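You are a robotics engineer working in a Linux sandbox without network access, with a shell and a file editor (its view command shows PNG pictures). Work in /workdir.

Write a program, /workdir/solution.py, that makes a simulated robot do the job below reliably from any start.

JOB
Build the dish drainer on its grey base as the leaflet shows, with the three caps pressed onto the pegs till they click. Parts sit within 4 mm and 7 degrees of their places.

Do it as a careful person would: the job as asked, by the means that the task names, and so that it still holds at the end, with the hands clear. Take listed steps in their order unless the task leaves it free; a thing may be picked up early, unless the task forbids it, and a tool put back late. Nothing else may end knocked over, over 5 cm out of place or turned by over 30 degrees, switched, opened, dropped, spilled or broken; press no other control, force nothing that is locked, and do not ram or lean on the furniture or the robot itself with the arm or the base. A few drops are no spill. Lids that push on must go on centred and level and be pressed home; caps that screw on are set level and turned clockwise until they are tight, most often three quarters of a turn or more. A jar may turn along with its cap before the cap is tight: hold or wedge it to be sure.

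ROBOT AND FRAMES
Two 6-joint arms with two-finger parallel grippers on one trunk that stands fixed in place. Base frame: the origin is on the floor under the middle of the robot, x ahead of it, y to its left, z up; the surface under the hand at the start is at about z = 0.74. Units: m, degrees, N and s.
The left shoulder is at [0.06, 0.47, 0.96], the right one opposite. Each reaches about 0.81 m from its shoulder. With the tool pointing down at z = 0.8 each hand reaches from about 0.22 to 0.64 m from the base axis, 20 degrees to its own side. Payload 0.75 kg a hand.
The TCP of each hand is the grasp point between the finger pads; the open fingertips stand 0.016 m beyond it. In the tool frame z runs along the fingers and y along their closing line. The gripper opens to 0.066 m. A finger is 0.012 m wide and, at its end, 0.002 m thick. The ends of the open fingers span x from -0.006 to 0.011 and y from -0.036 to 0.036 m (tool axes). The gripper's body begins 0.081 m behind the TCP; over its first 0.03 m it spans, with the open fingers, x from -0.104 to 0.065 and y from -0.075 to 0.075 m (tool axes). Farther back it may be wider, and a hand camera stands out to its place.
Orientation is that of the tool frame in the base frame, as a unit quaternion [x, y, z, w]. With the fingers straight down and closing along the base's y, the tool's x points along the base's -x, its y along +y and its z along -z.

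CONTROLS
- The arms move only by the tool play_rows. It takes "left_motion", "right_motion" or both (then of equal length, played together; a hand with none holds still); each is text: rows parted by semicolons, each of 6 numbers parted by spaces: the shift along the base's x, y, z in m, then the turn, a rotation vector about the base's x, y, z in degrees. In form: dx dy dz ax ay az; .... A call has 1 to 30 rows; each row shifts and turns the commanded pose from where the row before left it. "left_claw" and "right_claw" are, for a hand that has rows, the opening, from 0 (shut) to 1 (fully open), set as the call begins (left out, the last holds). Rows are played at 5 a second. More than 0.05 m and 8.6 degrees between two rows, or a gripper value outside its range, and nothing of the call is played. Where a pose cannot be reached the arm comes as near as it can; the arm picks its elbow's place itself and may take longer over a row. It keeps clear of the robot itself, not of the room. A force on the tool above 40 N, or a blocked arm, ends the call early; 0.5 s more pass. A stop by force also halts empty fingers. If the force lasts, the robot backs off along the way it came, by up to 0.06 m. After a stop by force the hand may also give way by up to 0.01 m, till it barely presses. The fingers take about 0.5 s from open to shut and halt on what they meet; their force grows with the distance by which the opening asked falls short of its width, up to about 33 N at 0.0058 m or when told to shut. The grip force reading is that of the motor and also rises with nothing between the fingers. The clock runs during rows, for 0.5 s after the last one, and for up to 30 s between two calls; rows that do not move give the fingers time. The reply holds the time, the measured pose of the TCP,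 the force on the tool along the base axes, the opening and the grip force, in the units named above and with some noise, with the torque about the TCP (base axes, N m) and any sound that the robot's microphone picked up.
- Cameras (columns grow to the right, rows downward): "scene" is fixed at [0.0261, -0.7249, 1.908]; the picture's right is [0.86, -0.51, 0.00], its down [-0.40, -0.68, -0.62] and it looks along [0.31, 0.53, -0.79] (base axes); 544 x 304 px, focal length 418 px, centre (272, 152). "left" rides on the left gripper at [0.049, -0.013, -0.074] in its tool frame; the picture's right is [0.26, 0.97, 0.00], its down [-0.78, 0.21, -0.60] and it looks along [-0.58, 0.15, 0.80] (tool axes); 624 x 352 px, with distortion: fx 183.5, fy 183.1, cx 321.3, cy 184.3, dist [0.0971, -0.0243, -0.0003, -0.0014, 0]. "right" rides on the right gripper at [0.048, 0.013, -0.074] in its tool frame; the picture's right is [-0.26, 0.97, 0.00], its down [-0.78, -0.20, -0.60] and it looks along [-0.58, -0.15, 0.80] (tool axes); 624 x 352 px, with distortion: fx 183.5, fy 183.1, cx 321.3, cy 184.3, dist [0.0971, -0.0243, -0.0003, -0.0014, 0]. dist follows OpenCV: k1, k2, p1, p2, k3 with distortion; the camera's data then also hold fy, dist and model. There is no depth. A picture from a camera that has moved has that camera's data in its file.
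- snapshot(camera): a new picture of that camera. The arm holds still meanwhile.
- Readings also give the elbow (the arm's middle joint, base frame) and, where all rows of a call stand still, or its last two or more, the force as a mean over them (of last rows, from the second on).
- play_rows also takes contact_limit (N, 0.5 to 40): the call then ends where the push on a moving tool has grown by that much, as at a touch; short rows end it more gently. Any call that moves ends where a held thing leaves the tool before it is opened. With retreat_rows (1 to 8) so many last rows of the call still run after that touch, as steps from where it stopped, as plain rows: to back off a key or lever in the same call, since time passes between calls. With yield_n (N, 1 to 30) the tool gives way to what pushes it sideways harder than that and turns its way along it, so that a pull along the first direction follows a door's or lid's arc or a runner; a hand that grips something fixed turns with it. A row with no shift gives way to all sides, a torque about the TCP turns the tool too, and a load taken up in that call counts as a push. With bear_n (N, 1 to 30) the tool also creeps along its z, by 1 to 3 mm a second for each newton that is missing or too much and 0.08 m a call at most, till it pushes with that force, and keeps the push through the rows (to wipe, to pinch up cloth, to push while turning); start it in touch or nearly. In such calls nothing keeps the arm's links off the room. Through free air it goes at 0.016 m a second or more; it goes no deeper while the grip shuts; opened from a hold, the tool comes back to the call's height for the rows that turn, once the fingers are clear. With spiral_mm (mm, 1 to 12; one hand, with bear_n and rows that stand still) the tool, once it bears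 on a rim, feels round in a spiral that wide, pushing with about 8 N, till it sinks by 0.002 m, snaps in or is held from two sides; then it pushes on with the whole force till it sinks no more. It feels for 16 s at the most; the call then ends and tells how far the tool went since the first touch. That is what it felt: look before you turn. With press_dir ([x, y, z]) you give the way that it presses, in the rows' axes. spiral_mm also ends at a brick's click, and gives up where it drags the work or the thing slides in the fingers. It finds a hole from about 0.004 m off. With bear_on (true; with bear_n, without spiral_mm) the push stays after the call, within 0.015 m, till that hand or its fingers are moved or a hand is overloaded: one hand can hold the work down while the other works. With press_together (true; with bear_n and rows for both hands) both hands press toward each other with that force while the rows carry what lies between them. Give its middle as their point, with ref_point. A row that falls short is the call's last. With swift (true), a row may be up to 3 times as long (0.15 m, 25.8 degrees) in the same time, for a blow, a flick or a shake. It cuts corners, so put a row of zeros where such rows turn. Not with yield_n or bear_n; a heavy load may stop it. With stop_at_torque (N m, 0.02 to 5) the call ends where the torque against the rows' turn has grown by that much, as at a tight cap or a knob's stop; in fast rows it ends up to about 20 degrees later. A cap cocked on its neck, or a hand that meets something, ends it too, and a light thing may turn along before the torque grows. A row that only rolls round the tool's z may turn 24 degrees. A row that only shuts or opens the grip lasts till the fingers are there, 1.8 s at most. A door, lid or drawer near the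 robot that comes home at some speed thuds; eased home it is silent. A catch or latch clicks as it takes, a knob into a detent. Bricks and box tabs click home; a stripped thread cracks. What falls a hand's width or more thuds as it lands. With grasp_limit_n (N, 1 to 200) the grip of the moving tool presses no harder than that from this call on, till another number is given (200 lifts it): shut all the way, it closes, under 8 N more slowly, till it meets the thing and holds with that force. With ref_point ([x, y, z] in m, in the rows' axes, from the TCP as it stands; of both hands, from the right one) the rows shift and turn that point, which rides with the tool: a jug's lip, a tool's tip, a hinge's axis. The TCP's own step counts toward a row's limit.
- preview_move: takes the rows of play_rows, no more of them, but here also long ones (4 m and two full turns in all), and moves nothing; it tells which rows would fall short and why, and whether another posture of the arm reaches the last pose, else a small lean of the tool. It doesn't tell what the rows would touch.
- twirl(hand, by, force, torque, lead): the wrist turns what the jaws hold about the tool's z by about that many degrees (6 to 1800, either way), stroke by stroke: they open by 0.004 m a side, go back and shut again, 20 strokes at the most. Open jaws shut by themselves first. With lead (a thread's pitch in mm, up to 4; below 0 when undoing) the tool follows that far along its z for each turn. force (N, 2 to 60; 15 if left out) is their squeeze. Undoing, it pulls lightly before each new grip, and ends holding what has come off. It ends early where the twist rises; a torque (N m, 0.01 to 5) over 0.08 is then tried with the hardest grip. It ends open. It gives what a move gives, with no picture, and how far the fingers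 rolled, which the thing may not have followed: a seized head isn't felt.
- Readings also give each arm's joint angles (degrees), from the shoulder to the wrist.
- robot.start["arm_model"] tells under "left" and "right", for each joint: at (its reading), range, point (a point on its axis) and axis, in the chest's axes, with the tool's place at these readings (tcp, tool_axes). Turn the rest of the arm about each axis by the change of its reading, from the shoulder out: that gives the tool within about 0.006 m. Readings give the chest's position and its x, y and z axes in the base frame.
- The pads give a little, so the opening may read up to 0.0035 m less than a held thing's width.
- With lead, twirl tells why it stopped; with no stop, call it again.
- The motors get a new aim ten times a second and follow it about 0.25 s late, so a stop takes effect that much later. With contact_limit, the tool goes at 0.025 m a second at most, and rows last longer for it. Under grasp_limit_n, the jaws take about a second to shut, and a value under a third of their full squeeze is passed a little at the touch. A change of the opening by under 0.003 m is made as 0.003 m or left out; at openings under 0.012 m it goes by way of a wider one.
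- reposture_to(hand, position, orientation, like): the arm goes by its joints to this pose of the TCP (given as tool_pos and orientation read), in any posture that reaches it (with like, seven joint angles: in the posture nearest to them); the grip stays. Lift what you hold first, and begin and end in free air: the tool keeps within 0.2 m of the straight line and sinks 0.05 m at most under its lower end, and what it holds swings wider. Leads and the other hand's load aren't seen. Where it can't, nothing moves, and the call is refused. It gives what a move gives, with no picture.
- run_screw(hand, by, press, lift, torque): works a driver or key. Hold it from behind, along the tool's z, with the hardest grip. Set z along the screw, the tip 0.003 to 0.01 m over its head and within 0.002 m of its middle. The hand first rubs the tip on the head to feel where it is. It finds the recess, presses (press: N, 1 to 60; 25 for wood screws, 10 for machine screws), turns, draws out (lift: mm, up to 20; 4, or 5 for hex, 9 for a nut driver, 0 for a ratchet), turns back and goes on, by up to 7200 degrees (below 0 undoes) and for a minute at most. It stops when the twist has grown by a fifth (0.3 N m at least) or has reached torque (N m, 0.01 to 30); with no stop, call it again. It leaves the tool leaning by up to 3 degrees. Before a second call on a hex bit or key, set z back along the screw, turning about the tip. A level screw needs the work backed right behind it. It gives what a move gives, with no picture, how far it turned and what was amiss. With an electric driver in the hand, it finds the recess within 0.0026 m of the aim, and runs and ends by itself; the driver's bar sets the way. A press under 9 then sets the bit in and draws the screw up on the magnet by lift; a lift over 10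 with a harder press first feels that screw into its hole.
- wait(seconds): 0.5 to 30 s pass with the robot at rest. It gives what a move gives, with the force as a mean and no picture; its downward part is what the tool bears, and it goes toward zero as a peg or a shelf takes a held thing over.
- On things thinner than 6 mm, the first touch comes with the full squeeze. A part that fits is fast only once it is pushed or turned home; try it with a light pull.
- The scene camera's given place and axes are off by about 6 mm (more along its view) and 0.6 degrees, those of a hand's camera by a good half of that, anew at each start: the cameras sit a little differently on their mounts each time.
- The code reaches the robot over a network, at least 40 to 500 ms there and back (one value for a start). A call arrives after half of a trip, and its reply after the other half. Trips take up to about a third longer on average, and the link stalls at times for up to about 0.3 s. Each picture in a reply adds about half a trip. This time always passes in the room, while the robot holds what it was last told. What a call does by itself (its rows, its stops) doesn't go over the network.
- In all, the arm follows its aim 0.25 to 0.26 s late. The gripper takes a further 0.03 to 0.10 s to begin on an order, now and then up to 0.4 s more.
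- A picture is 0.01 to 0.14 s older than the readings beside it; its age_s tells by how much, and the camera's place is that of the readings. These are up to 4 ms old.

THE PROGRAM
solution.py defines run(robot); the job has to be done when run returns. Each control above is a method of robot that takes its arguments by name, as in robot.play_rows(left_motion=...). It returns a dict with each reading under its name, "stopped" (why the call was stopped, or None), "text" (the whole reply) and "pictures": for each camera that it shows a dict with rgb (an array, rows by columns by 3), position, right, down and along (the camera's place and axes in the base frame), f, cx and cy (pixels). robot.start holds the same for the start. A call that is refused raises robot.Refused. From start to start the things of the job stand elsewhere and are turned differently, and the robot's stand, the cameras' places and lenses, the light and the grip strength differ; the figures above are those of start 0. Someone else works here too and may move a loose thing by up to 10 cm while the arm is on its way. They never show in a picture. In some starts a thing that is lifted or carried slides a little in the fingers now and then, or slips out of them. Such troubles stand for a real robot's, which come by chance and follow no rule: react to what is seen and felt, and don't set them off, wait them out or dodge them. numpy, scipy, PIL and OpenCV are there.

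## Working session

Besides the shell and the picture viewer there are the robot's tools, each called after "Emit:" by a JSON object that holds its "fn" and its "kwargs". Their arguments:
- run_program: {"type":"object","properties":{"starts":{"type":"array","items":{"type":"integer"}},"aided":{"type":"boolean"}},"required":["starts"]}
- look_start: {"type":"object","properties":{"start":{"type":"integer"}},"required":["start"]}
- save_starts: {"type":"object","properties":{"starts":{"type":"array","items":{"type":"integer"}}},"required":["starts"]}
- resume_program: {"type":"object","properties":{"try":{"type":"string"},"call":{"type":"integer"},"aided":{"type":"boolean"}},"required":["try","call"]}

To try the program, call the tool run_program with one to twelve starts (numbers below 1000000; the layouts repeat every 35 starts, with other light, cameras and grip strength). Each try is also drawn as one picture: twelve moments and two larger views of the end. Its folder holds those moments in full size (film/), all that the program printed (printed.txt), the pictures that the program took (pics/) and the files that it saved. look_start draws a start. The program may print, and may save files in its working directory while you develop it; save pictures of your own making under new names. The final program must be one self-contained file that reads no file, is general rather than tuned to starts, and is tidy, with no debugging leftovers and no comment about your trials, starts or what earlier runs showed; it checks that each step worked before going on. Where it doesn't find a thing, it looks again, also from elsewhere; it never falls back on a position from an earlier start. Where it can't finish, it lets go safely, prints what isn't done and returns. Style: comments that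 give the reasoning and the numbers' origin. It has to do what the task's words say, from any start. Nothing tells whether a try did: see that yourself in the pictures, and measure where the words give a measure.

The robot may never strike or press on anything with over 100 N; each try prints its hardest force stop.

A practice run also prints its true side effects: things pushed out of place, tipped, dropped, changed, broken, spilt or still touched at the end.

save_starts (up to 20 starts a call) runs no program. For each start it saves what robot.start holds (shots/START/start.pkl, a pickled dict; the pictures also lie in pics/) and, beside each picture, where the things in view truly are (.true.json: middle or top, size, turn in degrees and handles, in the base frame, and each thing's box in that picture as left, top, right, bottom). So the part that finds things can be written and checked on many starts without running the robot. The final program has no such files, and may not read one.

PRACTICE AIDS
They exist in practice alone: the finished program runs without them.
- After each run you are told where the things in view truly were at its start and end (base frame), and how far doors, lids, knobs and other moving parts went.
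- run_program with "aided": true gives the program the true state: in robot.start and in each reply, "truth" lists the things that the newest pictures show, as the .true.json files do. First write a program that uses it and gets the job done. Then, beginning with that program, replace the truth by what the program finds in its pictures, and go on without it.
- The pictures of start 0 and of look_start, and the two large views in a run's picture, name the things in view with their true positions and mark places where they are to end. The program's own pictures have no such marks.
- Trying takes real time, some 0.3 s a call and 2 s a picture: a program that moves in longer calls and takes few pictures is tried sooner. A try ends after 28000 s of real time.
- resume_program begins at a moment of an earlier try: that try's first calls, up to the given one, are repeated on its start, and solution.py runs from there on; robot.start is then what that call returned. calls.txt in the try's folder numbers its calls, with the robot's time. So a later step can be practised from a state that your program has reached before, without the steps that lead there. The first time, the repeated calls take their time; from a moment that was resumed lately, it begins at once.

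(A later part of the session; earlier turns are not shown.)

```bash
cd /workdir; sed -n 340,690p src/m_job.py
```

```text
                results.append((scene.agreement(picture, body) - slip(body, self.gripped) / (25 * MM), scene.save()))
            scene.restore(max(results, key=lambda result: result[0])[1])
        log("  EXAMINE", body.kind, "%.1f" % max(r[0] for r in results), (untwist(body.T @ inv(self.gripped)) * U).round(1), "was", (untwist(was @ inv(self.gripped)) * U).round(1))  #dev
        self.gripped = body.T
        self.slacken(body)

    def show(self, arm, body, picture, hover):
        """Steel mirrors wood, and pine is lost before pine: holds the part before a plain ground near by."""
        scene, feet = self.scene, KINDS[body.kind].feet
        if scene.doubt(body, feet) < 0.5 * MM:
            return False
        obstacles, hull = scene.obstacles(body), load_hull(body.shape, body.T)
        ways = [radius * heading(angle) + up * UP for radius, up in ((0.022, 0), (0.04, 0.01), (0.07, 0.03), (0.12, 0.09))
                for angle in np.arange(10) * 36 * DEG]
        options = [(scene.doubt(body, feet, scene.foresee(picture, body, T)) + np.linalg.norm(way) / 700, T)
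                   for way in ways for T in [shift(*way) @ hover]
                   if np.isfinite(strain(arm, T)) and obstacles.clearance([T], arm.gap, hull) > 0.008]
        shown = False
        for expected, T in sorted(options, key=lambda option: option[0])[:2]:
            if scene.doubt(body, feet) > max(0.5 * MM, 1.2 * expected):
                self.fly(arm, T, 0.008)
                self.see_held(arm)
                log("  show", (T - hover)[:3, 3].round(3), "%.2f %.2f" % (expected / MM, scene.doubt(body, feet) / MM))  #dev
                shown = True
        return shown

    def place(self, arm, body, spot):
        scene, kind = self.scene, spot.kind
        turn = dither = np.eye(4)
        needed = [one for one in [spot.parent] + [seat.body for seat in spot.supports] if one is not None]

        def aim(height):
            return arm.pull_in(shift(0, 0, height) @ spot.goal() @ dither @ turn @ inv(body.T), 0.012)

        def error():
            """The part's origin from its goal, in the base frame."""
            return body.place() - spot.goal()[:3, 3]

        def wide_of_aim():
            """How far the worse foot is from over its place."""
            off = apply(body.world(), kind.feet) - apply(spot.goal() @ dither @ turn, kind.feet)
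            return np.linalg.norm(off[:, :2], axis=1).max()

        for attempt in range(9):
            # Three misses in a row also cast doubt on how the part lies in the fingers.
            afresh = attempt % 3 == 0 or slip(body, self.gripped) > SLID
            if afresh:
                if attempt:
                    self.examine(arm, body)
                turn = self.best_turn(arm, body, spot)
                arm.hold = aim(0)
                log("PLACE", arm.name, body.kind, spot.goal()[:3, 3].round(3), describe(arm, aim(0)))  #dev
                self.travel(arm, arm.pull_in(aim(spot.entry + 0.03)))
            self.slacken(body, 0.5 if afresh else 1.0)
            picture = self.see_held(arm, *needed)
            for _ in range(2):
                if spot.entry and self.show(arm, body, picture, aim(spot.entry + 0.02)):
                    self.fly(arm, aim(spot.entry + 0.022), 0.008)
                arm.line(aim(spot.entry + 0.013))
                doubt = scene.doubt(body, kind.feet)
                self.see_held(arm, *needed)
                if scene.doubt(body, kind.feet) <= doubt:
                    break
            if slip(body, self.gripped) > SLID and attempt < 2:
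                continue
            if not spot.entry:
                break
            # After three misses the aim itself may be off, so the tries wander outward on a sunflower's spiral.
            wander = np.sqrt(max(attempt - 2, 0))
            swivel = 0.5 * DEG * (-1) ** attempt * (body.kind == "hoop")
            dither = flat(*0.7 * MM * wander * heading(2.4 * attempt)[:2], wander * swivel)
            for again in range(4):
                if again:
                    arm.line(aim(spot.entry + 0.012))
                for height in (0.007, 0.003):
                    arm.line(aim(spot.entry + height))
                if wide_of_aim() < (0.9 + 0.25 * again) * MM:
                    break
            if wide_of_aim() > 4 * MM:      # a part that has turned in the fingers can put its place out of reach
                raise Failed("the %s does not get over its place" % body.kind)
            e0 = error(), wide_of_aim() / MM, again  #dev
            inside = False
            for depth in (0.004, 0.010):
                arm.line(aim(max(spot.entry - depth, -0.001)), 0.002, learn=False)
                log("  plunge", (e0[0] / MM).round(1), "%.1f %d" % e0[1:], (error() / MM).round(1), "F", arm.force, "sd", relative_spread(scene, arm, body, spot), arm.heard)  #dev
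                inside = error()[2] < spot.entry - 0.55 * depth
                if not inside or body.kind == "cap":
                    break
            dither = np.eye(4)
            if inside and self.push_home(arm, body, spot, aim, error):
                break
            for one in needed:
                scene.loosen(one, sigma(0.7, 0.7, 0, 0, 0, 0.1))
            A = arm.tool.T
            arm.line(shift(0, 0, spot.entry + 0.008 - error()[2]) @ A, 0.004, learn=False)
            arm.line(aim(spot.entry + 0.025))
        else:
            raise Failed("the %s does not go in" % body.kind)
        if not spot.entry:
            self.lower(arm, aim, error)
        self.release(arm, body, spot)

    def lower(self, arm, aim, error):
        for over in (0.001, 0.003, 0.005):
            arm.line(aim(-over), 0.003, learn=False)
            log("  down", (error() / MM).round(1), "F", arm.force)  #dev
            if error()[2] < 0.8 * MM:
                break

    def push_home(self, arm, body, spot, aim, error):
        """The hand also goes down where the part stands on the rim and slides in the fingers, so this is looked at."""
        if body.kind == "cap":
            spot.clicked = self.press(arm, aim, error)
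            return spot.clicked
        before = body.T
        for rocking in ((), (2, -2), (4, -4)) if "rail" in body.kind else ((),):
            # A rail's notches are 0.8 mm wider than the bearers, which have more play than that in their pockets.
            # Where a notch stands on one, moving the rail to and fro draws that bearer under it.
            for way in rocking:
                arm.line(shift(*way * MM * spot.goal()[:3, 0]) @ aim(error()[2] - 0.005), 0.001, learn=False)
                log("  rock", way, (error() / MM).round(1), "F", arm.force)  #dev
                if error()[2] < 1.5 * MM:
                    break
            self.lower(arm, aim, error)
            self.slacken(body)
            self.see_held(arm)
            height = apply(body.world(), spot.kind.feet)[:, 2].max() - spot.goal()[2, 3]
            log("  home", (error() / MM).round(1), "%.1f" % (height / MM))  #dev
            if not 3.5 * MM < height < 9 * MM:
                break
        down = height < (3.5 if "rail" in body.kind else 5) * MM
        return down and np.linalg.norm(error()[:2]) < 6 * MM and slip(body, before) < SLID

    def best_turn(self, arm, body, spot):
        """The part may lie otherwise in the fingers than was planned."""
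        site = Site([arm], spot.kind, spot.goal(), self.scene.obstacles(body), True, inv(body.T)[None], LENIENT)
        cost, turn = site.best_hold()
        if np.isinf(cost):
            raise Trouble("no room to set the %s as it is held" % body.kind)
        return turn

    def press(self, arm, aim, error):
        """A push bends the soft arm outward unless each joint is given its share of it beforehand."""
        off = np.zeros(3)
        for force in range(4, 37, 3):
            off[:2] -= 0.4 * error()[:2]
            T = shift(*off) @ aim(error()[2] - 1.5 * MM)
            arm.follow([arm.angles_for(T, arm.q)], 1, False, np.array([0, 0, -force, 0, 0, 0]))
            log("  press", force, (error() / MM).round(1), "F", arm.force, arm.heard)  #dev
            if "snap" in arm.heard:
                break
        clicked = "snap" in arm.heard
        arm.line(shift(0, 0, 0.001) @ arm.tool.T, learn=False)
        return clicked or "snap" in arm.heard

    def release(self, arm, body, spot):
        scene = self.scene
        arm.line(arm.tool.T, learn=False)
        hold = arm.tool.T
        arm.grip(self.opening(arm, body, hold))
        self.load[arm] = None
        T = spot.goal() if spot.parent is None else inv(spot.parent.world()) @ spot.goal()
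        scene.put(body, T, sigma(1.2, 1.2, 1.5, 1, 1, 1), spot.parent)
        self.disturb(arm)
        fallen = body.handling.rest is not None
        arm.through([backed_off(arm, hold, way) for way in (0.006, 0.014, 0.025, 0.04, 0.06, 0.08)[:6 if fallen else 4]])
        if fallen and not spot.entry:   # it may topple or roll, or have been mistaken end for end
            arm.hold = None
            return scene.lose(body)
        self.see(arm, body)
        log("  END", (untwist(inv(spot.goal()) @ body.world()) * U).round(1))  #dev
        scene.settle(body)
        if spot.entry and spot.body is not body:
            raise Failed("the %s is not home" % body.kind)
        arm.hold = None

    def carry(self, body, legs):
        for arm, G, spot in legs:
            self.pick(arm, body, G)
            self.place(arm, body, spot)

    def tow(self, way):
        scene, tray = self.scene, self.scene.tray
        _, arm, G = best_tow(scene, way)
        if arm is None:
            return
        log("TOW", arm.name, way.round(3), describe(arm, tray.T @ G))  #dev
        arm.claw = 0.018 / FULL_GAP
        self.approach(arm, tray, G)
        arm.grip(0)
        if not 0.001 < arm.gap < 0.006:
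            raise Failed("the tray's rim is not between the fingers")
        A = arm.tool.T
        try:
            for _ in range(2):
                arm.line(shift(*way) @ A, 0.008, learn=False)
        finally:
            scene.put(tray, shift(*(arm.tool.T - A)[:2, 3]) @ tray.T, level(3, 3), axes=flat(*G[:2, 3], 0))
        hold = arm.tool.T
        arm.grip(0.018)
        arm.hold = None
        arm.through([backed_off(arm, hold, up) for up in (0.01, 0.025, 0.05, 0.08)])
        self.see(arm, tray)
        for picture in self.look_round(tray.place(), 0.22):
            self.take_in(picture)
        log("  tray at", tray.T[:2, 3].round(3), yaw_of(tray.T) / DEG)  #dev

    # ---- the steps ----
    def set_tray(self):
        scene = self.scene
        way, turn = plan_tray(scene)
        if turn:
            scene.turn_round(scene.tray)
        for body in to_put_aside(scene, way):
            _, leg = best_aside(scene, body, way)
            if leg is None:
                raise GiveUp("no room to put the %s aside" % body.kind)
            self.carry(body, [leg])
        if way.any():
            self.tow(way)
        self.tray_set = True

    def tidy(self):
        """Finds what is missing and stands up what has fallen over, as far as there is room for that now."""
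        for _ in range(10):
            self.search()
            fallen = [body for body in self.scene.bodies if body.handling and body.handling.rest is not None]
            plan = next(((body, legs) for margin in (USUAL, LENIENT) for body in fallen
                         if (legs := righting(self.scene, body, margin))), None)
            if plan is None:
                return
            checkpoint(self, "fallen")  #dev
            self.carry(plan[0], plan[1][:1])
        raise GiveUp("the %s keeps falling over" % plan[0].kind)

    def build(self):
        while to_do := self.scene.unfilled():
            checkpoint(self, to_do[0])  #dev
            _, body, legs = next_route(self.scene, to_do[0])
            log("route %s %.1f" % (to_do[0], _))  #dev
            if not legs:
                raise GiveUp("no way to the seat of a " + to_do[0])
            self.carry(body, legs)
            self.tidy()

    def inspect(self):
        """Each part has to show in its seat, in views from both sides."""
        scene = self.scene
        seated = [seat.body for seats in scene.seats.values() for seat in seats]
        views = [self.take_in(self.view(arm, scene.tray.place(), yaw, 0.33))
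                 for arm, yaws in zip(self.arms.values(), ((-20, -80), (20, 80))) for yaw in yaws]
        for body in seated:
            pixels, coloured = np.array([view[body][2:] for view in views]).T
            if pixels.sum() > 60 and pixels @ coloured < 0.5 * pixels.sum():
                scene.lose(body)
        if scene.missing():
            raise Trouble("not in its seat: " + ", ".join(body.kind for body in scene.missing()))

    def withdraw(self, arm):
        """Takes a hand that is down among the parts 4 cm back; an empty one opens first."""
        A, empty = arm.tool.T, self.load[arm] is None
        if A[2, 3] < 0.92:
            if empty and arm.claw == 0:
                arm.grip(arm.gap + 0.008)
            arm.through([backed_off(arm, A, way) if empty else arm.pull_in(shift(0, 0, way) @ A)
                         for way in (0.006, 0.014, 0.025, 0.04)])

    def recover(self):
        """Frees the hands, finds what is missing and puts down what is still held."""
        for arm, body in self.load.items():
            if body is not None and not between_fingers(arm, body):
                self.scene.lose(body)
                self.load[arm] = None
            self.withdraw(arm)
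        self.search()
        for arm, body in self.load.items():
            if body is not None:
                self.examine(arm, body)
                spot = best_stop(self.scene, arm, body)
                if spot is None:
                    raise GiveUp("no place for the " + body.kind)
                self.place(arm, body, spot)

    def work(self):
        if self.scene.table is None:
            self.survey()
            checkpoint(self, "survey")  #dev
        self.tidy()
        if not self.tray_set:
            self.set_tray()
        self.build()
        self.inspect()

    def persist(self):
        """Goes on from each trouble with what is known then."""
        troubles = []
        while len(troubles) < 30:
            try:
                if troubles:
                    self.recover()
                return self.work()
            except GiveUp:
                raise
            except Exception as trouble:    # also a refused call, or a picture that nothing can be reckoned from
                print("Trouble:", trouble)
                log("TROUBLE", trouble, "" if isinstance(trouble, (Trouble, Stopped)) else traceback.format_exc())  #dev
                again = troubles[-1:] == [str(trouble)]
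                troubles.append(str(trouble))
                for arm in self.arms.values():
                    if arm.hold is not None and (again or isinstance(trouble, (Failed, Stopped))):
                        arm.failed.append(arm.hold)
                    arm.hold = None
                checkpoint(self, "trouble")  #dev
        raise GiveUp("too many troubles")

    def let_go(self, arm):
        """Lowers what is still held onto whatever is under it, and opens the fingers."""
        body = self.load[arm]
        if body is not None and between_fingers(arm, body):
            obstacles, hull, T = self.scene.obstacles(body), load_hull(body.shape, body.T), arm.tool.T
            while obstacles.clearance([T], arm.gap, hull) > 0.005:
                T = shift(0, 0, -0.002) @ T
            with contextlib.suppress(Stopped):
                arm.line(T, 0.01, learn=False)
        self.load[arm] = None
        self.withdraw(arm)

    def run(self):
        try:
            self.persist()
            print("The drainer is built.")
        except GiveUp as reason:
            log("GIVEUP", reason)  #dev
            print("Giving up: %s. Not in place: %s." % (reason, ", ".join(self.scene.unfilled()) or "nothing that is known"))
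        for step in (self.let_go, self.park):
            for arm in self.arms.values():
                with contextlib.suppress(Stopped):
                    step(arm)

    def resume(self):  #dev
        if getattr(self, "mark", "") in ("trouble", "search"):  #dev
            try: self.recover()  #dev
            except (Trouble, Stopped) as trouble:  #dev
                log("TROUBLE", trouble); self.recover()  #dev
        self.run()  #dev
```

```bash
cd /workdir; ls src/; cat src/k_moves.py
```

```text
a_geom.py
b_shapes.py
c_picture.py
d_fit.py
e_kin.py
f_world.py
g_arm.py
h_find.py
i_plan.py
j_scene.py
k_moves.py
m_job.py
z_run.py


# ----------------------------------------------------------------------------
# Choosing the next move
# ----------------------------------------------------------------------------
RELAY = 5.0     # the cost of putting a part down for the other hand or for another grasp
HOPELESS = 300.0


def filling(shape, T):
    """Points all through the box round a part, 15 mm apart at most."""
    axes = [np.linspace(a, b, 2 + int((b - a) / 0.015)) for a, b in zip(np.maximum(shape.low, (-1, -1, 0)), shape.high)]
    return apply(T, list(itertools.product(*axes)))


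def distance_to(shape, T, points):
    """How far the points lie outside the box round a part."""
    local = apply(inv(T), points)
    return np.linalg.norm(np.maximum(np.maximum(shape.low - local, local - shape.high), 0), axis=-1)


def free_spots(scene, body, keep_clear=(), lying=None):
    """Places on the table with room for the fingers, for the part upright or in the pose 'lying'.
    For a bearer also the tray's floor between the pockets."""
    kind, (low, high) = body.handling, scene.table
    long = kind.shape.high[0] > 0.05
    rest, cell, yaws = (np.eye(4), 0.03 if long else 0.02, 6 if long else 1) if lying is None else (lying, 0.06, 12)
    grid = Plane(low, high, cell).xy.reshape(-1, 2)
    taken = [(one.shape, one.world()) for one in scene.bodies + scene.scenery if one is not body and one.parent is None]
    spots = []
    for yaw in np.arange(yaws) * 30 * DEG:
        points = filling(kind.shape, flat(0, 0, yaw, TABLE_Z) @ rest)
        points = points[points[:, 2] < TABLE_Z + 3 * MM] + np.c_[grid, np.zeros(len(grid))][:, None]
        margin = -0.03 if long else 0.012       # a bar's end may stand over the edge
        free = ((points[..., :2] > low + (margin, 0)) & (points[..., :2] < high)).all((1, 2)) & (grid[:, 0] > low[0] + 0.025)
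        for shape, T in taken + list(keep_clear):
            free[free] = distance_to(shape, T, points[free]).min(1, initial=1) > 0.02
        spots += [Spot(kind, flat(x, y, yaw, TABLE_Z) @ rest) for x, y in grid[free]]
    if kind is KINDS["bearer"] and not keep_clear:
        spots += [Spot(kind, flat(x, 0, 90 * DEG, 0.006), scene.tray) for x in np.linspace(-0.07, 0.07, 8)]
    return spots


def bare_place(scene, arm):
    """Where the table is bare for 9 cm all round, or most nearly so, within easy reach and near the hand."""
    low, high = scene.table
    grid = Plane(low, high, 0.02).xy.reshape(-1, 2)
    points = np.c_[grid, np.full(len(grid), TABLE_Z)]
    standing = [body for body in scene.bodies + scene.scenery if body.parent is None]
    to_edges = [*(grid - low).T, high[1] - grid[:, 1]]
    room = np.min([distance_to(body.shape, body.T, points) for body in standing] + to_edges, 0)
    reach, way = (np.linalg.norm(grid - place[:2], axis=1) for place in (SHOULDER[arm.name], arm.tool.place()))
    return points[np.argmax(np.minimum(room, 0.09) - 0.05 * way - 0.5 * np.maximum(np.abs(reach - 0.42) - 0.14, 0))]


def stops(scene, body):
    """Where a part can be left for a while. A cap would stay on a peg for good, and a hoop stands only in holes."""
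    holes = [] if body.kind in ("cap", "cup") else [spot for spot in scene.spots(body.kind) if spot.body is None]
    lying = [] if body.handling.rest is None else free_spots(scene, body, lying=body.handling.rest)
    if body.handling.brink is not None:
        return lying
    return holes + ([] if body.kind == "hoop" else free_spots(scene, body)) + lying


def toll(spot):
    """A hole is hard to hit, and a peg that stands on the table falls over easily."""
    return RELAY * (2 if spot.entry else 3 if spot.kind.name == "peg" else 1)


def site_of(scene, body, spot=None, obstacles=None, margin=USUAL):
    """Where the body is, or would be in the spot."""
    return Site(scene.hands.values(), body.handling, body.world() if spot is None else spot.goal(), obstacles,
                spot is not None and spot.entry, margin=margin)


def rough_cost(start, end):
    return (start.cost.min(1) + end.cost.min(1) + start.kind.cost).min()


def best_route(scene, bodies, seat, margin):
    """The cheapest way of one of these parts into the seat, straight or by way of other spots.
    Returns the cost, the part and the legs, each as arm, grasp and spot."""
    best, seats = (HOPELESS, None, []), scene.seats[seat.kind.name]
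    ends = {body: [site_of(scene, body, spot, obstacles, margin) for spot in (None, seat)]
            for body in bodies for obstacles in [scene.obstacles(body)]}
    for relayed in (False, True):
        for body in sorted(bodies, key=lambda body: rough_cost(*ends[body])):
            # A part taken from another seat leaves that to be filled again.
            start, end = ends[body]
            extra, spots = 3 * RELAY * (scene.spot_of(body) in seats), []
            if relayed:
                if extra or best[0] < RELAY + start.best_hold()[0] + end.best_hold()[0]:
                    continue
                spots = [spot for spot in stops(scene, body) if spot is not seat]
            relays = [site_of(scene, body, spot, start.obstacles, margin) for spot in spots]
            cost, legs = best_legs(start, end, relays, [toll(spot) for spot in spots], best[0] - extra - 0.5 * relayed)
            if legs:
                best = (cost + extra, body, [(arm, G, seat if i is None else spots[i]) for arm, G, i in legs])
    return best


def righting(scene, body, margin):
    """The legs that stand a fallen part up, or topple a bar. It may first have to be turned or brought nearer as it lies."""
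    kind, obstacles, spots = body.handling, scene.obstacles(body), stops(scene, body)
    lying = [spot for spot in spots if spot.T[2, 2] < 0.9]
    upright = [spot for spot in spots if spot not in lying]
    goals = upright if kind.brink is None else free_spots(scene, body, lying=kind.brink)
    start, *relays = (site_of(scene, body, spot, obstacles, margin) for spot in [None] + lying)
    ends, least = [(site_of(scene, body, spot, obstacles, margin), spot) for spot in goals], start.best_hold()[0]
    best = (HOPELESS, [])
    for end, goal in sorted(ends, key=lambda one: min(rough_cost(start, one[0]), least + RELAY + one[0].cost.min()))[:150]:
        extra = toll(goal) + 5 * np.linalg.norm(goal.goal()[:3, 3] - body.place())
        cost, legs = best_legs(start, end, relays, [2 * RELAY] * len(relays), best[0] - extra - 0.5)
        if legs:
            best = (cost + extra, [(arm, G, goal if i is None else lying[i]) for arm, G, i in legs])
    log("righting", body.kind, "%.0f" % best[0], len(best[1]), len(goals), len(lying))  #dev
    return best[1]


def next_route(scene, name):
    """The hardest seat comes first, while the hand has most room and the others can serve as relays."""
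    seats, parts = scene.seats[name], scene.parts[name]
    loose = [body for body in parts if scene.spot_of(body) not in seats]
    starts = [site_of(scene, body) for body in loose]

    def hardness(seat):
        end = site_of(scene, loose[0], seat)
        return min(min(rough_cost(start, end) for start in starts), 50) + end.cost.min()

    order = sorted(seats, key=hardness, reverse=True)
    for margin, (i, seat) in itertools.product((USUAL, LENIENT), enumerate(order)):
        if seat.body is None:
            easier = [other.body for other in order[i + 1:] if other.body is not None and name != "cap"]
            cost, body, legs = best_route(scene, loose + easier, seat, margin)
            if legs:
                return cost + 8 * RELAY * (margin == LENIENT), body, legs
    return HOPELESS, None, []


def build_cost(scene, starts, T):
    """Roughly what the whole job costs with the tray at T, if nothing is in the hands' way."""
    total = 0.0
    for name, seats in STEPS:
        kind = KINDS[name]
        ends = [Site(scene.hands.values(), kind, T @ seat, seated=True) for seat in seats]
        direct = np.array([[rough_cost(start, end) for end in ends] for start in starts[name]])
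        alone = [np.array([(site.cost.min(1) + kind.cost).min() for site in sites]) for sites in (starts[name], ends)]
        relayed = alone[0][:, None] + alone[1] + RELAY * (3.5 if name in HOLDER_SLOTS else 1.8)
        cost = np.minimum(np.minimum(direct, relayed), HOPELESS)
        total += cost[linear_sum_assignment(cost)].sum()
    return total


def swept(scene, way):
    """The tray's poses along a straight way."""
    shares = np.linspace(0, 1, 2 + int(np.linalg.norm(way) / 0.02))[1:]
    return [(scene.tray.shape, shift(*way * s) @ scene.tray.T) for s in shares]


def in_the_way(scene, way):
    """The things that the tray would come within 12 mm of, unless it is that near them already and stays so."""
    things = []
    for body in scene.bodies:
        if body.parent is None and body is not scene.tray and np.linalg.norm(body.place() - scene.tray.place()) < 0.5:
            points = filling(body.shape, body.T)
            now = distance_to(scene.tray.shape, scene.tray.T, points).min()
            if min(distance_to(shape, T, points).min() for shape, T in swept(scene, way)) < min(now - 0.001, 0.012):
                things.append(body)
    return things


def obstacles_later(scene, body, way):
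    """The things on the table, and the drainer as it will stand when this body's turn comes."""
    T, before = shift(*way) @ scene.tray.T, list(scene.seats)[:list(scene.seats).index(body.kind)]
    return Obstacles([(scene.tray.shape, T)] + [(SHAPES[name], T @ seat.T) for name in before for seat in scene.seats[name]]
                     + [(one.shape, one.world()) for one in scene.bodies + scene.scenery
                        if one not in (body, scene.tray) and one.kind not in before])


def to_put_aside(scene, way):
    """What is in the tray's way, and what the drainer would hem in."""
    things = in_the_way(scene, way)
    for body in scene.parts["cap"] + scene.parts["cup"]:
        if body not in things and body.parent is None and np.linalg.norm(body.place() - scene.tray.place() - way) < 0.3:
            now, later = (site_of(scene, body, None, obstacles).best_hold()[0]
                          for obstacles in (scene.obstacles(body), obstacles_later(scene, body, way)))
            if later > now + RELAY:
                things.append(body)
    return things


def best_aside(scene, body, way):
    """The cost and the leg that takes the body out of the tray's way, to where it can be taken up again."""
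    kind, later = KINDS[body.kind], obstacles_later(scene, body, way)
    start = site_of(scene, body, None, scene.obstacles(body))
    ends = [Site(start.arms, kind, shift(*way) @ scene.tray.T @ seat.T, later, True) for seat in scene.seats[body.kind]]
    spots, both = free_spots(scene, body, swept(scene, way)), Obstacles(start.obstacles.bodies + later.bodies)
    relays = [site_of(scene, body, spot, both) for spot in spots]
    easiest = min(ends, key=lambda end: end.cost.min())
    cost, legs = best_legs(start, easiest, relays, [RELAY] * len(spots), HOPELESS, 2) if spots else (0, [])
    return (cost, (*legs[0][:2], spots[legs[0][2]])) if legs else (HOPELESS, None)


def best_tow(scene, way):
    """The tray follows straight if its rim is pulled where the way from its middle crosses it, but for
    the corners and the pockets. Returns cost, arm and grasp."""
    tray, half = scene.tray, scene.tray.shape.high[:2] - 0.0015
    ahead = way[:2] @ tray.T[:2, :2]
    point = ahead / np.abs(ahead / half).max()
    on_end = abs(point[0]) / half[0] > abs(point[1]) / half[1]
    point[int(on_end)] = np.clip(point[int(on_end)], -0.08, 0.08)
    grasps = np.array([pose(pointing(90 * on_end + yaw, tilt), (*point, 0.027))
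                       for yaw in (0, 180) for tilt in (0, 10, 20, 30, 38)])
    obstacles, best = scene.obstacles(tray), (HOPELESS, None, None)
    for arm in scene.hands.values():
        for G, cost in zip(grasps, sum(strain(arm, T @ grasps) for T in (tray.T, shift(*way) @ tray.T)) / 2):
            poses = [shift(*way * s) @ tray.T @ G for s in (0, 0.33, 0.67, 1)]
            poses += [backed_off(arm, poses[i], 0.05) for i in (0, 3)]
            if cost < best[0] and obstacles.clearance(poses, 0.02) > 0.004:
                best = (cost, arm, G)
    return best


def rehearse(scene, way, turn, limit):
    """Goes through the whole job in thought and returns its cost."""
    with scene.imagined():
        total = 0.0
        if turn:
            scene.turn_round(scene.tray)
        for body in to_put_aside(scene, way):
            cost, leg = best_aside(scene, body, way)
            if leg is None:
                return np.inf
            total += cost / 2
            scene.imagine(body, leg[2])
        if way.any():
            total += best_tow(scene, way)[0]
            scene.tray.T = shift(*way) @ scene.tray.T
        while total < limit and (to_do := scene.unfilled()):
            cost, body, legs = next_route(scene, to_do[0])
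            log("  think", to_do[0], "%.0f" % cost, *[leg[0].name[0] for leg in legs])  #dev
            if not legs:
                return total + HOPELESS * len(to_do)
            total += cost
            scene.imagine(body, legs[-1][2])
        return total


def plan_tray(scene):
    """Both arms are short for this table. Returns how far the tray is best pulled, and whether the drainer
    is best built in it turned round: the tray's ends are alike, but the leaflet has the peg rail at the back."""
    tray = scene.tray
    starts = {name: [site_of(scene, body) for body in scene.parts[name]] for name in KINDS}
    front = filling(tray.shape, tray.T)[:, 0].min()
    room, options = front - scene.edge, []
    pulls = np.unique(np.r_[np.linspace(0, max(room, 0), 5), np.maximum(room + np.array([0.02, 0.038, 0.055]), 0)])
    for dx, dy in itertools.product(pulls, np.linspace(-0.1, 0.1, 9)):
        way = np.array([-dx, dy, 0])
        things = in_the_way(scene, way)
        for turn in (0, np.pi)[:1 if scene.riders(tray) else 2]:
            T = shift(*way) @ tray.T @ flat(0, 0, turn)
            # The tray may stand over the table's edge as far as nothing that is pushed home tips it.
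            # The robot's stand begins at x = 0.17.
            steady = T[0, 3] > scene.edge + 0.07 and all((T @ seat)[0, 3] > scene.edge + (0.015 if name == "cap" else -0.015)
                                                         for name, seats in STEPS for seat in seats)
            if scene.holder not in things and (not way.any() or steady and front - dx > 0.18):
                effort = 4 * way.any() + 30 * np.linalg.norm(way) + 700 * max(dx - room, 0) + 80 * (T[0, 1] < -0.5)
                options.append((effort + 2 * RELAY * len(things) + build_cost(scene, starts, T), effort, way, turn))
    best = (np.inf, np.zeros(3), 0)
    for tried, (least, effort, way, turn) in enumerate(sorted(options, key=lambda option: option[0])):
        if least > best[0] - RELAY or tried > (5 if best[0] < HOPELESS else 15):
            break
        cost = effort + rehearse(scene, way, turn, best[0] - effort)
        log(" rehearsed %.0f %.0f" % (least, cost), way.round(3), turn)  #dev
        best = min(best, (cost, way, turn), key=lambda option: option[0])
    log("tray plan %.0f" % best[0], best[1].round(3), best[2], "room %.3f" % room)  #dev
    return best[1:]


def best_stop(scene, arm, body):
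    """Where a part that is still held after some trouble goes best: into a seat, else somewhere to be taken anew."""
    seats = [seat for seat in scene.seats[body.kind] if seat.body is None and seat in scene.spots(body.kind)]
    obstacles, best, options = scene.obstacles(body), (np.inf, None), []
    spots = seats + [spot for spot in stops(scene, body) if spot not in seats]
    for spot, margin in itertools.product(spots, (USUAL, LENIENT)):
        site = Site([arm], spot.kind, spot.goal(), obstacles, spot.entry, inv(body.T)[None], margin)
        site.cost += ((spot not in seats) * toll(spot) + 8 * RELAY * (margin == LENIENT)
                      + 5 * np.linalg.norm(spot.goal()[:3, 3] - body.place()))
        options.append((site, spot))
    for site, spot in sorted(options, key=lambda option: option[0].cost.min()):
        if site.cost.min() < best[0]:
            best = min(best, (site.best_hold()[0], spot), key=lambda option: option[0])
    return best[1]
```

```bash
cd /workdir; sed -n 854,880p runs/049_start176/log.txt | cut -c1-160; grep -nE "PICK|PLACE|TROUBLE|EXAMINE|END|SEARCH|found|TOW|plunge" runs/049_start176/log.txt | cut -c1-150 | sed -n 30,140p
```

```text
960 TROUBLE operands could not be broadcast together with shapes (2,63) (2,12)  Traceback (most recent call last):
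  File "solution.py", line 2914, in persist
    return self.work()
           ~~~~~~~~~^^
  File "solution.py", line 2904, in work
    self.build()
    ~~~~~~~~~~^^
  File "solution.py", line 2852, in build
    _, body, legs = next_route(self.scene, to_do[0])
                    ~~~~~~~~~~^^^^^^^^^^^^^^^^^^^^^^
  File "solution.py", line 2111, in next_route
    order = sorted(seats, key=hardness, reverse=True)
  File "solution.py", line 2109, in hardness
    return min(min(rough_cost(start, end) for start in starts), 50) + end.cost.min()
               ~~~^^^^^^^^^^^^^^^^^^^^^^^^^^^^^^^^^^^^^^^^^^^^
  File "solution.py", line 2109, in <genexpr>
    return min(min(rough_cost(start, end) for start in starts), 50) + end.cost.min()
                   ~~~~~~~~~~^^^^^^^^^^^^
  File "solution.py", line 2058, in rough_cost
    return (start.cost.min(1) + end.cost.min(1) + start.kind.cost).min()
            ~~~~~~~~~~~~~~~~~~^~~~~~~~~~~~~~~~~
ValueError: operands could not be broadcast together with shapes (2,63) (2,12) 

960 CK trouble t None
960 righting hoop 300 0 6 273
960 righting hoop 300 0 6 273
960 CK hoop t None
253:287   plunge [0.6 -0.7 17.8] 1.1 3 [0.1 1.1 11.1] F [-1.3 4.7 1.7] sd [0.7 0.4] 
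254:288   plunge [0.6 -0.7 17.8] 1.1 3 [0.2 0.9 7.8] F [-4.5 10.1 3.3] sd [0.7 0.4] 
259:294   END [0.4 0.2 -0.5 0.3 -0. 0.2]
262:294 PICK right hoop [0.565 -0.212 0.745] reach 0.512 lean 41 q456 -48 57 54
269:313 PLACE right hoop [0.535 0.047 0.768] reach 0.573 lean 42 q456 9 35 -58
274:327   plunge [-0.9 -0.5 18.1] 1.0 1 [1.8 -0.7 17.1] F [-4.2 -3.7 3.9] sd [0.6 0.9 0.4 0.9] 
281:339   EXAMINE hoop 6.6 [-0.4 0.2 -0.1 -5.2 2.6 -0.1] was [0.2 -1. -0.4 -2.7 -0.3 1.5]
282:339 PLACE right hoop [0.536 0.048 0.768] reach 0.560 lean 47 q456 8 25 -57
284:343 TROUBLE the tray is not where it was 
286:344 SEARCH close ('tray', array([0.44, 0.01, 0.74]))
295:354   EXAMINE hoop 7.1 [-0.7 0.1 0.9 -1.5 -0.2 0.1] was [-0.4 -0.1 0.2 -0.9 0.4 0.1]
296:354 PLACE right hoop [0.488 0.048 0.768] reach 0.525 lean 48 q456 -2 16 -45
306:372   EXAMINE hoop 6.0 [-0.3 0.1 0.2 -0.9 -0.1 0.1] was [0.9 -1.3 -1.9 0.8 -2.4 3.3]
307:372 PLACE right hoop [0.488 0.048 0.768] reach 0.524 lean 48 q456 -5 15 -41
313:381 TROUBLE the hoop rail is not where it was 
315:382 SEARCH close ('hoop rail', array([0.44 , 0.086, 0.757])) ('peg', array([0.478, -0.306,  0.745]))
369:390   found hoop rail [0.441 0.085 0.757] True up 1.00
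370:390 SEARCH close ('peg', array([0.358, 0.056, 0.845]))
377:398 SEARCH close ('peg', array([0.33 , 0.013, 0.799]))
384:406 SEARCH wide ('peg', array([0.37 , -0.075,  0.757]))
405:418   found peg [0.481 -0.306 0.753] False up 1.00
407:420   EXAMINE hoop 6.6 [-0.4 0.2 0.3 0.2 0.8 0.1] was [-0.3 0. 0.2 -0.1 0. 0.2]
408:420 PLACE right hoop [0.535 0.048 0.768] reach 0.553 lean 49 q456 7 21 -55
410:424 TROUBLE the tray is not where it was 
412:425 SEARCH close ('tray', array([0.439, 0.01 , 0.74]))
427:435   EXAMINE hoop 6.0 [-0.3 0. -0. -0. -0.4 0.1] was [0. 0.1 -0.4 0.2 -0.4 0.1]
428:435 PLACE right hoop [0.535 0.049 0.769] reach 0.555 lean 48 q456 7 21 -56
438:450   EXAMINE hoop 6.2 [1. -0.1 0.3 -1.3 1.2 1.4] was [1.9 -1.2 -3.7 1.3 -1.8 4.]
439:450 PLACE right hoop [0.536 0.047 0.768] reach 0.550 lean 50 q456 7 18 -58
441:454 TROUBLE the tray is not where it was 
443:455 SEARCH close ('tray', array([0.44 , 0.009, 0.74]))
452:465   EXAMINE hoop 9.0 [0.7 -0.1 -0. 1.8 -4.2 1.1] was [-0.1 -0.1 -0.1 -0.1 -0.2 0.1]
453:465 PLACE right hoop [0.487 0.048 0.769] reach 0.529 lean 46 q456 -10 19 -39
461:488   plunge [-0.5 -0.1 20.7] 0.6 3 [0.1 2.8 17.] F [-7.3 -11.4 4.3] sd [1. 1.3 0.5 1.3] 
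466:502   plunge [0.2 -0.5 19.] 0.6 1 [0.7 1.6 17.4] F [-0.3 -1.4 5.3] sd [0.8 1.1 0.9 1.1] 
469:513   plunge [0.1 0.4 20.6] 0.4 1 [0.3 1.9 15.8] F [2.6 2. 3.] sd [0.8 1.1 1.1 1.1] 
471:519   EXAMINE hoop 8.3 [-0.1 -0.2 -0.1 0. -1. -0.1] was [-0.6 -1.4 -3.1 0.3 0.1 1.3]
472:519 PLACE right hoop [0.488 0.049 0.769] reach 0.532 lean 45 q456 -12 21 -36
478:537   plunge [0.6 -0.1 19.7] 0.3 2 [2. 0.7 17.2] F [-2.3 -4.1 5.2] sd [1.1 1.4 1.4 1.4] 
482:545   plunge [-0.8 0.4 19.9] 0.9 0 [1.6 1.8 17.5] F [0.9 2.2 5.4] sd [0.9 1.3 1.5 1.3] 
485:553   plunge [-0.7 -0.9 19.3] 0.2 0 [0.5 -0.5 17.] F [-6.3 -9.9 5.3] sd [0.9 1.4 1.7 1.4] 
487:559   EXAMINE hoop 9.1 [-0.8 -0. 0.6 -0.4 -0. 0.1] was [-0.8 -1.2 -3.2 -0. 0.9 1.8]
488:559 PLACE right hoop [0.488 0.048 0.768] reach 0.530 lean 46 q456 -13 20 -37
494:577   plunge [1.8 0.7 19.4] 0.7 2 [2.3 0.4 17.3] F [-2.4 -4.1 4.6] sd [1.1 1.7 1.8 1.7] 
500:591   plunge [-2.1 0.2 19.] 1.0 1 [-1.2 2.9 16.8] F [-2.3 -3.5 6.1] sd [0.8 1.4 1.9 1.4] 
503:602   plunge [0. -2.5 17.9] 1.1 1 [2.4 -0.5 17.5] F [0.7 -0.3 4.9] sd [0.8 1.4 2.1 1.4] 
504:604 TROUBLE the hoop does not go in 
506:605 SEARCH close ('peg', array([0.481, -0.306,  0.753]))
522:615 SEARCH wide ('peg', array([0.477, -0.307,  0.749]))
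535:627   found peg [0.475 -0.305 0.745] True up 1.00
537:630   EXAMINE hoop 8.5 [-0.2 -0. 0.4 -1.6 1.1 0.1] was [-0.2 -1.3 -3.5 0.6 0.1 1.8]
538:630 PLACE right hoop [0.343 0.047 0.769] reach 0.450 lean 48 q456 -68 18 30
546:647   plunge [-0.2 -1. 19.5] 1.1 1 [0.9 1.3 17.3] F [-0.2 -2.6 7.6] sd [1.1 1.3 0.6 1.3] 
549:658   plunge [-0.4 -0.5 19.] 0.7 1 [-0. 1.6 17.5] F [-0.2 -2.2 5.4] sd [0.9 1.3 0.9 1.3] 
552:666   plunge [-0.4 -0. 20.2] 0.6 0 [1.9 1.5 18.] F [1.3 1.7 5.2] sd [0.9 1.3 1.1 1.3] 
554:672   EXAMINE hoop 8.9 [0.6 0.1 0. 0.6 0.8 -0.] was [-0.1 -1.4 -3.9 2.4 -1.2 1.7]
555:672 PLACE right hoop [0.344 0.047 0.768] reach 0.449 lean 48 q456 -68 16 29
563:692   plunge [0.7 -0.7 19.3] 0.4 2 [1.9 0.6 17.5] F [-1.1 -2.5 6.5] sd [1.1 1.5 1.3 1.5] 
565:698   EXAMINE hoop 8.9 [0.2 -0. -0.2 -0.2 -0.1 -0.] was [-0.9 -1.5 -3.7 2.2 -2.5 1.]
566:698 PLACE right hoop [0.344 0.048 0.769] reach 0.450 lean 48 q456 -68 16 30
574:712   plunge [-0.7 1.2 19.1] 0.9 0 [-1. 2.7 15.3] F [-1.1 -3.2 2.6] sd [1.1 1.7 1.5 1.6] 
580:726   plunge [-1. -1. 20.8] 0.4 1 [0. 0.7 16.5] F [0.1 -0.3 3.8] sd [0.9 1.5 1.6 1.5] 
582:732   EXAMINE hoop 8.1 [-0.2 0.2 0.4 2.8 -2.1 -1.3] was [-0.1 -1. -6. 3.4 -0. 1.1]
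583:732 PLACE right hoop [0.344 0.048 0.769] reach 0.458 lean 44 q456 -50 18 12
591:746   plunge [1.6 0.2 20.3] 0.3 0 [1.7 1.2 18.2] F [0.4 -1.2 5.9] sd [1. 1.6 1.8 1.6] 
596:760   plunge [-0.7 0.4 19.8] 0.9 1 [-0.1 2.5 17.1] F [1.2 1.5 4.8] sd [0.9 1.5 1.9 1.5] 
601:780   plunge [0.8 -0.8 20.7] 0.9 3 [0.9 -0. 17.1] F [-0.7 0.3 6.2] sd [0.7 1.4 2. 1.4] 
602:782 TROUBLE the hoop does not go in 
604:783 SEARCH close ('peg', array([0.476, -0.305,  0.745]))
620:793 SEARCH wide ('peg', array([0.476, -0.305,  0.749]))
631:805   found peg [0.476 -0.305 0.745] True up 1.00
633:807   EXAMINE hoop 7.4 [-1.3 -0. -0.4 -2.1 0.2 0.] was [-0.8 -1.5 -5. 1.9 -0.4 1.4]
634:807 PLACE right hoop [0.439 0.048 0.769] reach 0.500 lean 46 q456 -31 17 -13
645:822   EXAMINE hoop 6.3 [-0.5 0.2 0.1 2.2 5.3 -3.4] was [1.9 -0.7 -8.3 7.5 -2.8 0.2]
646:822 PLACE right hoop [0.44 0.046 0.769] reach 0.492 lean 48 q456 -9 10 -33
657:837   EXAMINE hoop 8.5 [0.4 0.1 1.1 2. -5.5 0.] was [0.2 -1.7 -7. 3.8 -5.9 2.7]
658:837 PLACE right hoop [0.441 0.045 0.768] reach 0.505 lean 43 q456 -13 20 -29
668:854   plunge [0.9 0.1 19.9] 1.1 1 [2. 1.6 17.5] F [2.4 2. 5.2] sd [0.8 1.2 0.5 1.2] 
670:860   EXAMINE hoop 9.3 [0.1 0. 0.3 -0.1 -0.1 0.1] was [-0.5 -1.7 -7.9 1.7 -0.8 2.6]
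671:860 PLACE right hoop [0.44 0.048 0.768] reach 0.507 lean 43 q456 -13 20 -29
681:877   plunge [1.2 -1.4 19.7] 1.1 1 [1.2 -1.9 11.5] F [0.7 -0.1 2.9] sd [0.9 1.2 0.9 1.2] 
682:878   plunge [1.2 -1.4 19.7] 1.1 1 [1.7 -2.7 4.1] F [1. 0.4 2.9] sd [1. 1.2 0.9 1.2] 
689:884 TROUBLE the hoop is not where it was 
691:885 SEARCH close ('hoop', array([0.44 , 0.049, 0.768])) ('peg', array([0.476, -0.305,  0.745]))
728:898   found peg [0.479 -0.305 0.749] False up 1.00
729:898 SEARCH close ('hoop', array([0.512, -0.058,  0.802]))
779:911   found hoop [0.607 0.03 0.822] False up -0.33
783:911 PICK left hoop [0.607 0.03 0.822] reach 0.499 lean 49 q456 -74 28 -54
792:934   EXAMINE hoop 0.5 [-1.1 0. -0.1 5.4 22.2 -1.3] was [3.4 -0.5 5.3 -1.2 -5.2 -2.5]
793:934 PLACE left hoop [0.389 0.333 0.743] reach 0.410 lean 22 q456 -36 37 111
799:943   EXAMINE hoop 3.2 [2.9 0.1 1.9 -5.6 -20.8 1.2] was [0.3 0.1 1.7 -4.8 -11.9 0.]
800:943 PLACE left hoop [0.389 0.333 0.743] reach 0.444 lean 1 q456 -2 47 74
804:951 SEARCH close ('hoop', array([0.389, 0.333, 0.743]))
850:960   found hoop [0.516 0.316 0.83] False up -0.90
854:960 TROUBLE operands could not be broadcast together with shapes (2,63) (2,12)  Traceback (most recent call last):
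881:960 TROUBLE operands could not be broadcast together with shapes (2,63) (2,12)  Traceback (most recent call last):
908:960 TROUBLE operands could not be broadcast together with shapes (2,63) (2,12)  Traceback (most recent call last):
935:960 TROUBLE operands could not be broadcast together with shapes (2,63) (2,12)  Traceback (most recent call last):
962:960 TROUBLE operands could not be broadcast together with shapes (2,63) (2,12)  Traceback (most recent call last):
989:960 TROUBLE operands could not be broadcast together with shapes (2,63) (2,12)  Traceback (most recent call last):
1016:960 TROUBLE operands could not be broadcast together with shapes (2,63) (2,12)  Traceback (most recent call last):
1043:960 TROUBLE operands could not be broadcast together with shapes (2,63) (2,12)  Traceback (most recent call last):
1070:960 TROUBLE operands could not be broadcast together with shapes (2,63) (2,12)  Traceback (most recent call last):
1097:960 TROUBLE operands could not be broadcast together with shapes (2,63) (2,12)  Traceback (most recent call last):
1124:960 TROUBLE operands could not be broadcast together with shapes (2,63) (2,12)  Traceback (most recent call last):
1151:960 TROUBLE operands could not be broadcast together with shapes (2,63) (2,12)  Traceback (most recent call last):
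1178:960 TROUBLE operands could not be broadcast together with shapes (2,63) (2,12)  Traceback (most recent call last):
1205:960 TROUBLE operands could not be broadcast together with shapes (2,63) (2,12)  Traceback (most recent call last):
1232:960 TROUBLE operands could not be broadcast together with shapes (2,63) (2,12)  Traceback (most recent call last):
1259:960 TROUBLE operands could not be broadcast together with shapes (2,63) (2,12)  Traceback (most recent call last):
1286:960 TROUBLE operands could not be broadcast together with shapes (2,63) (2,12)  Traceback (most recent call last):
```

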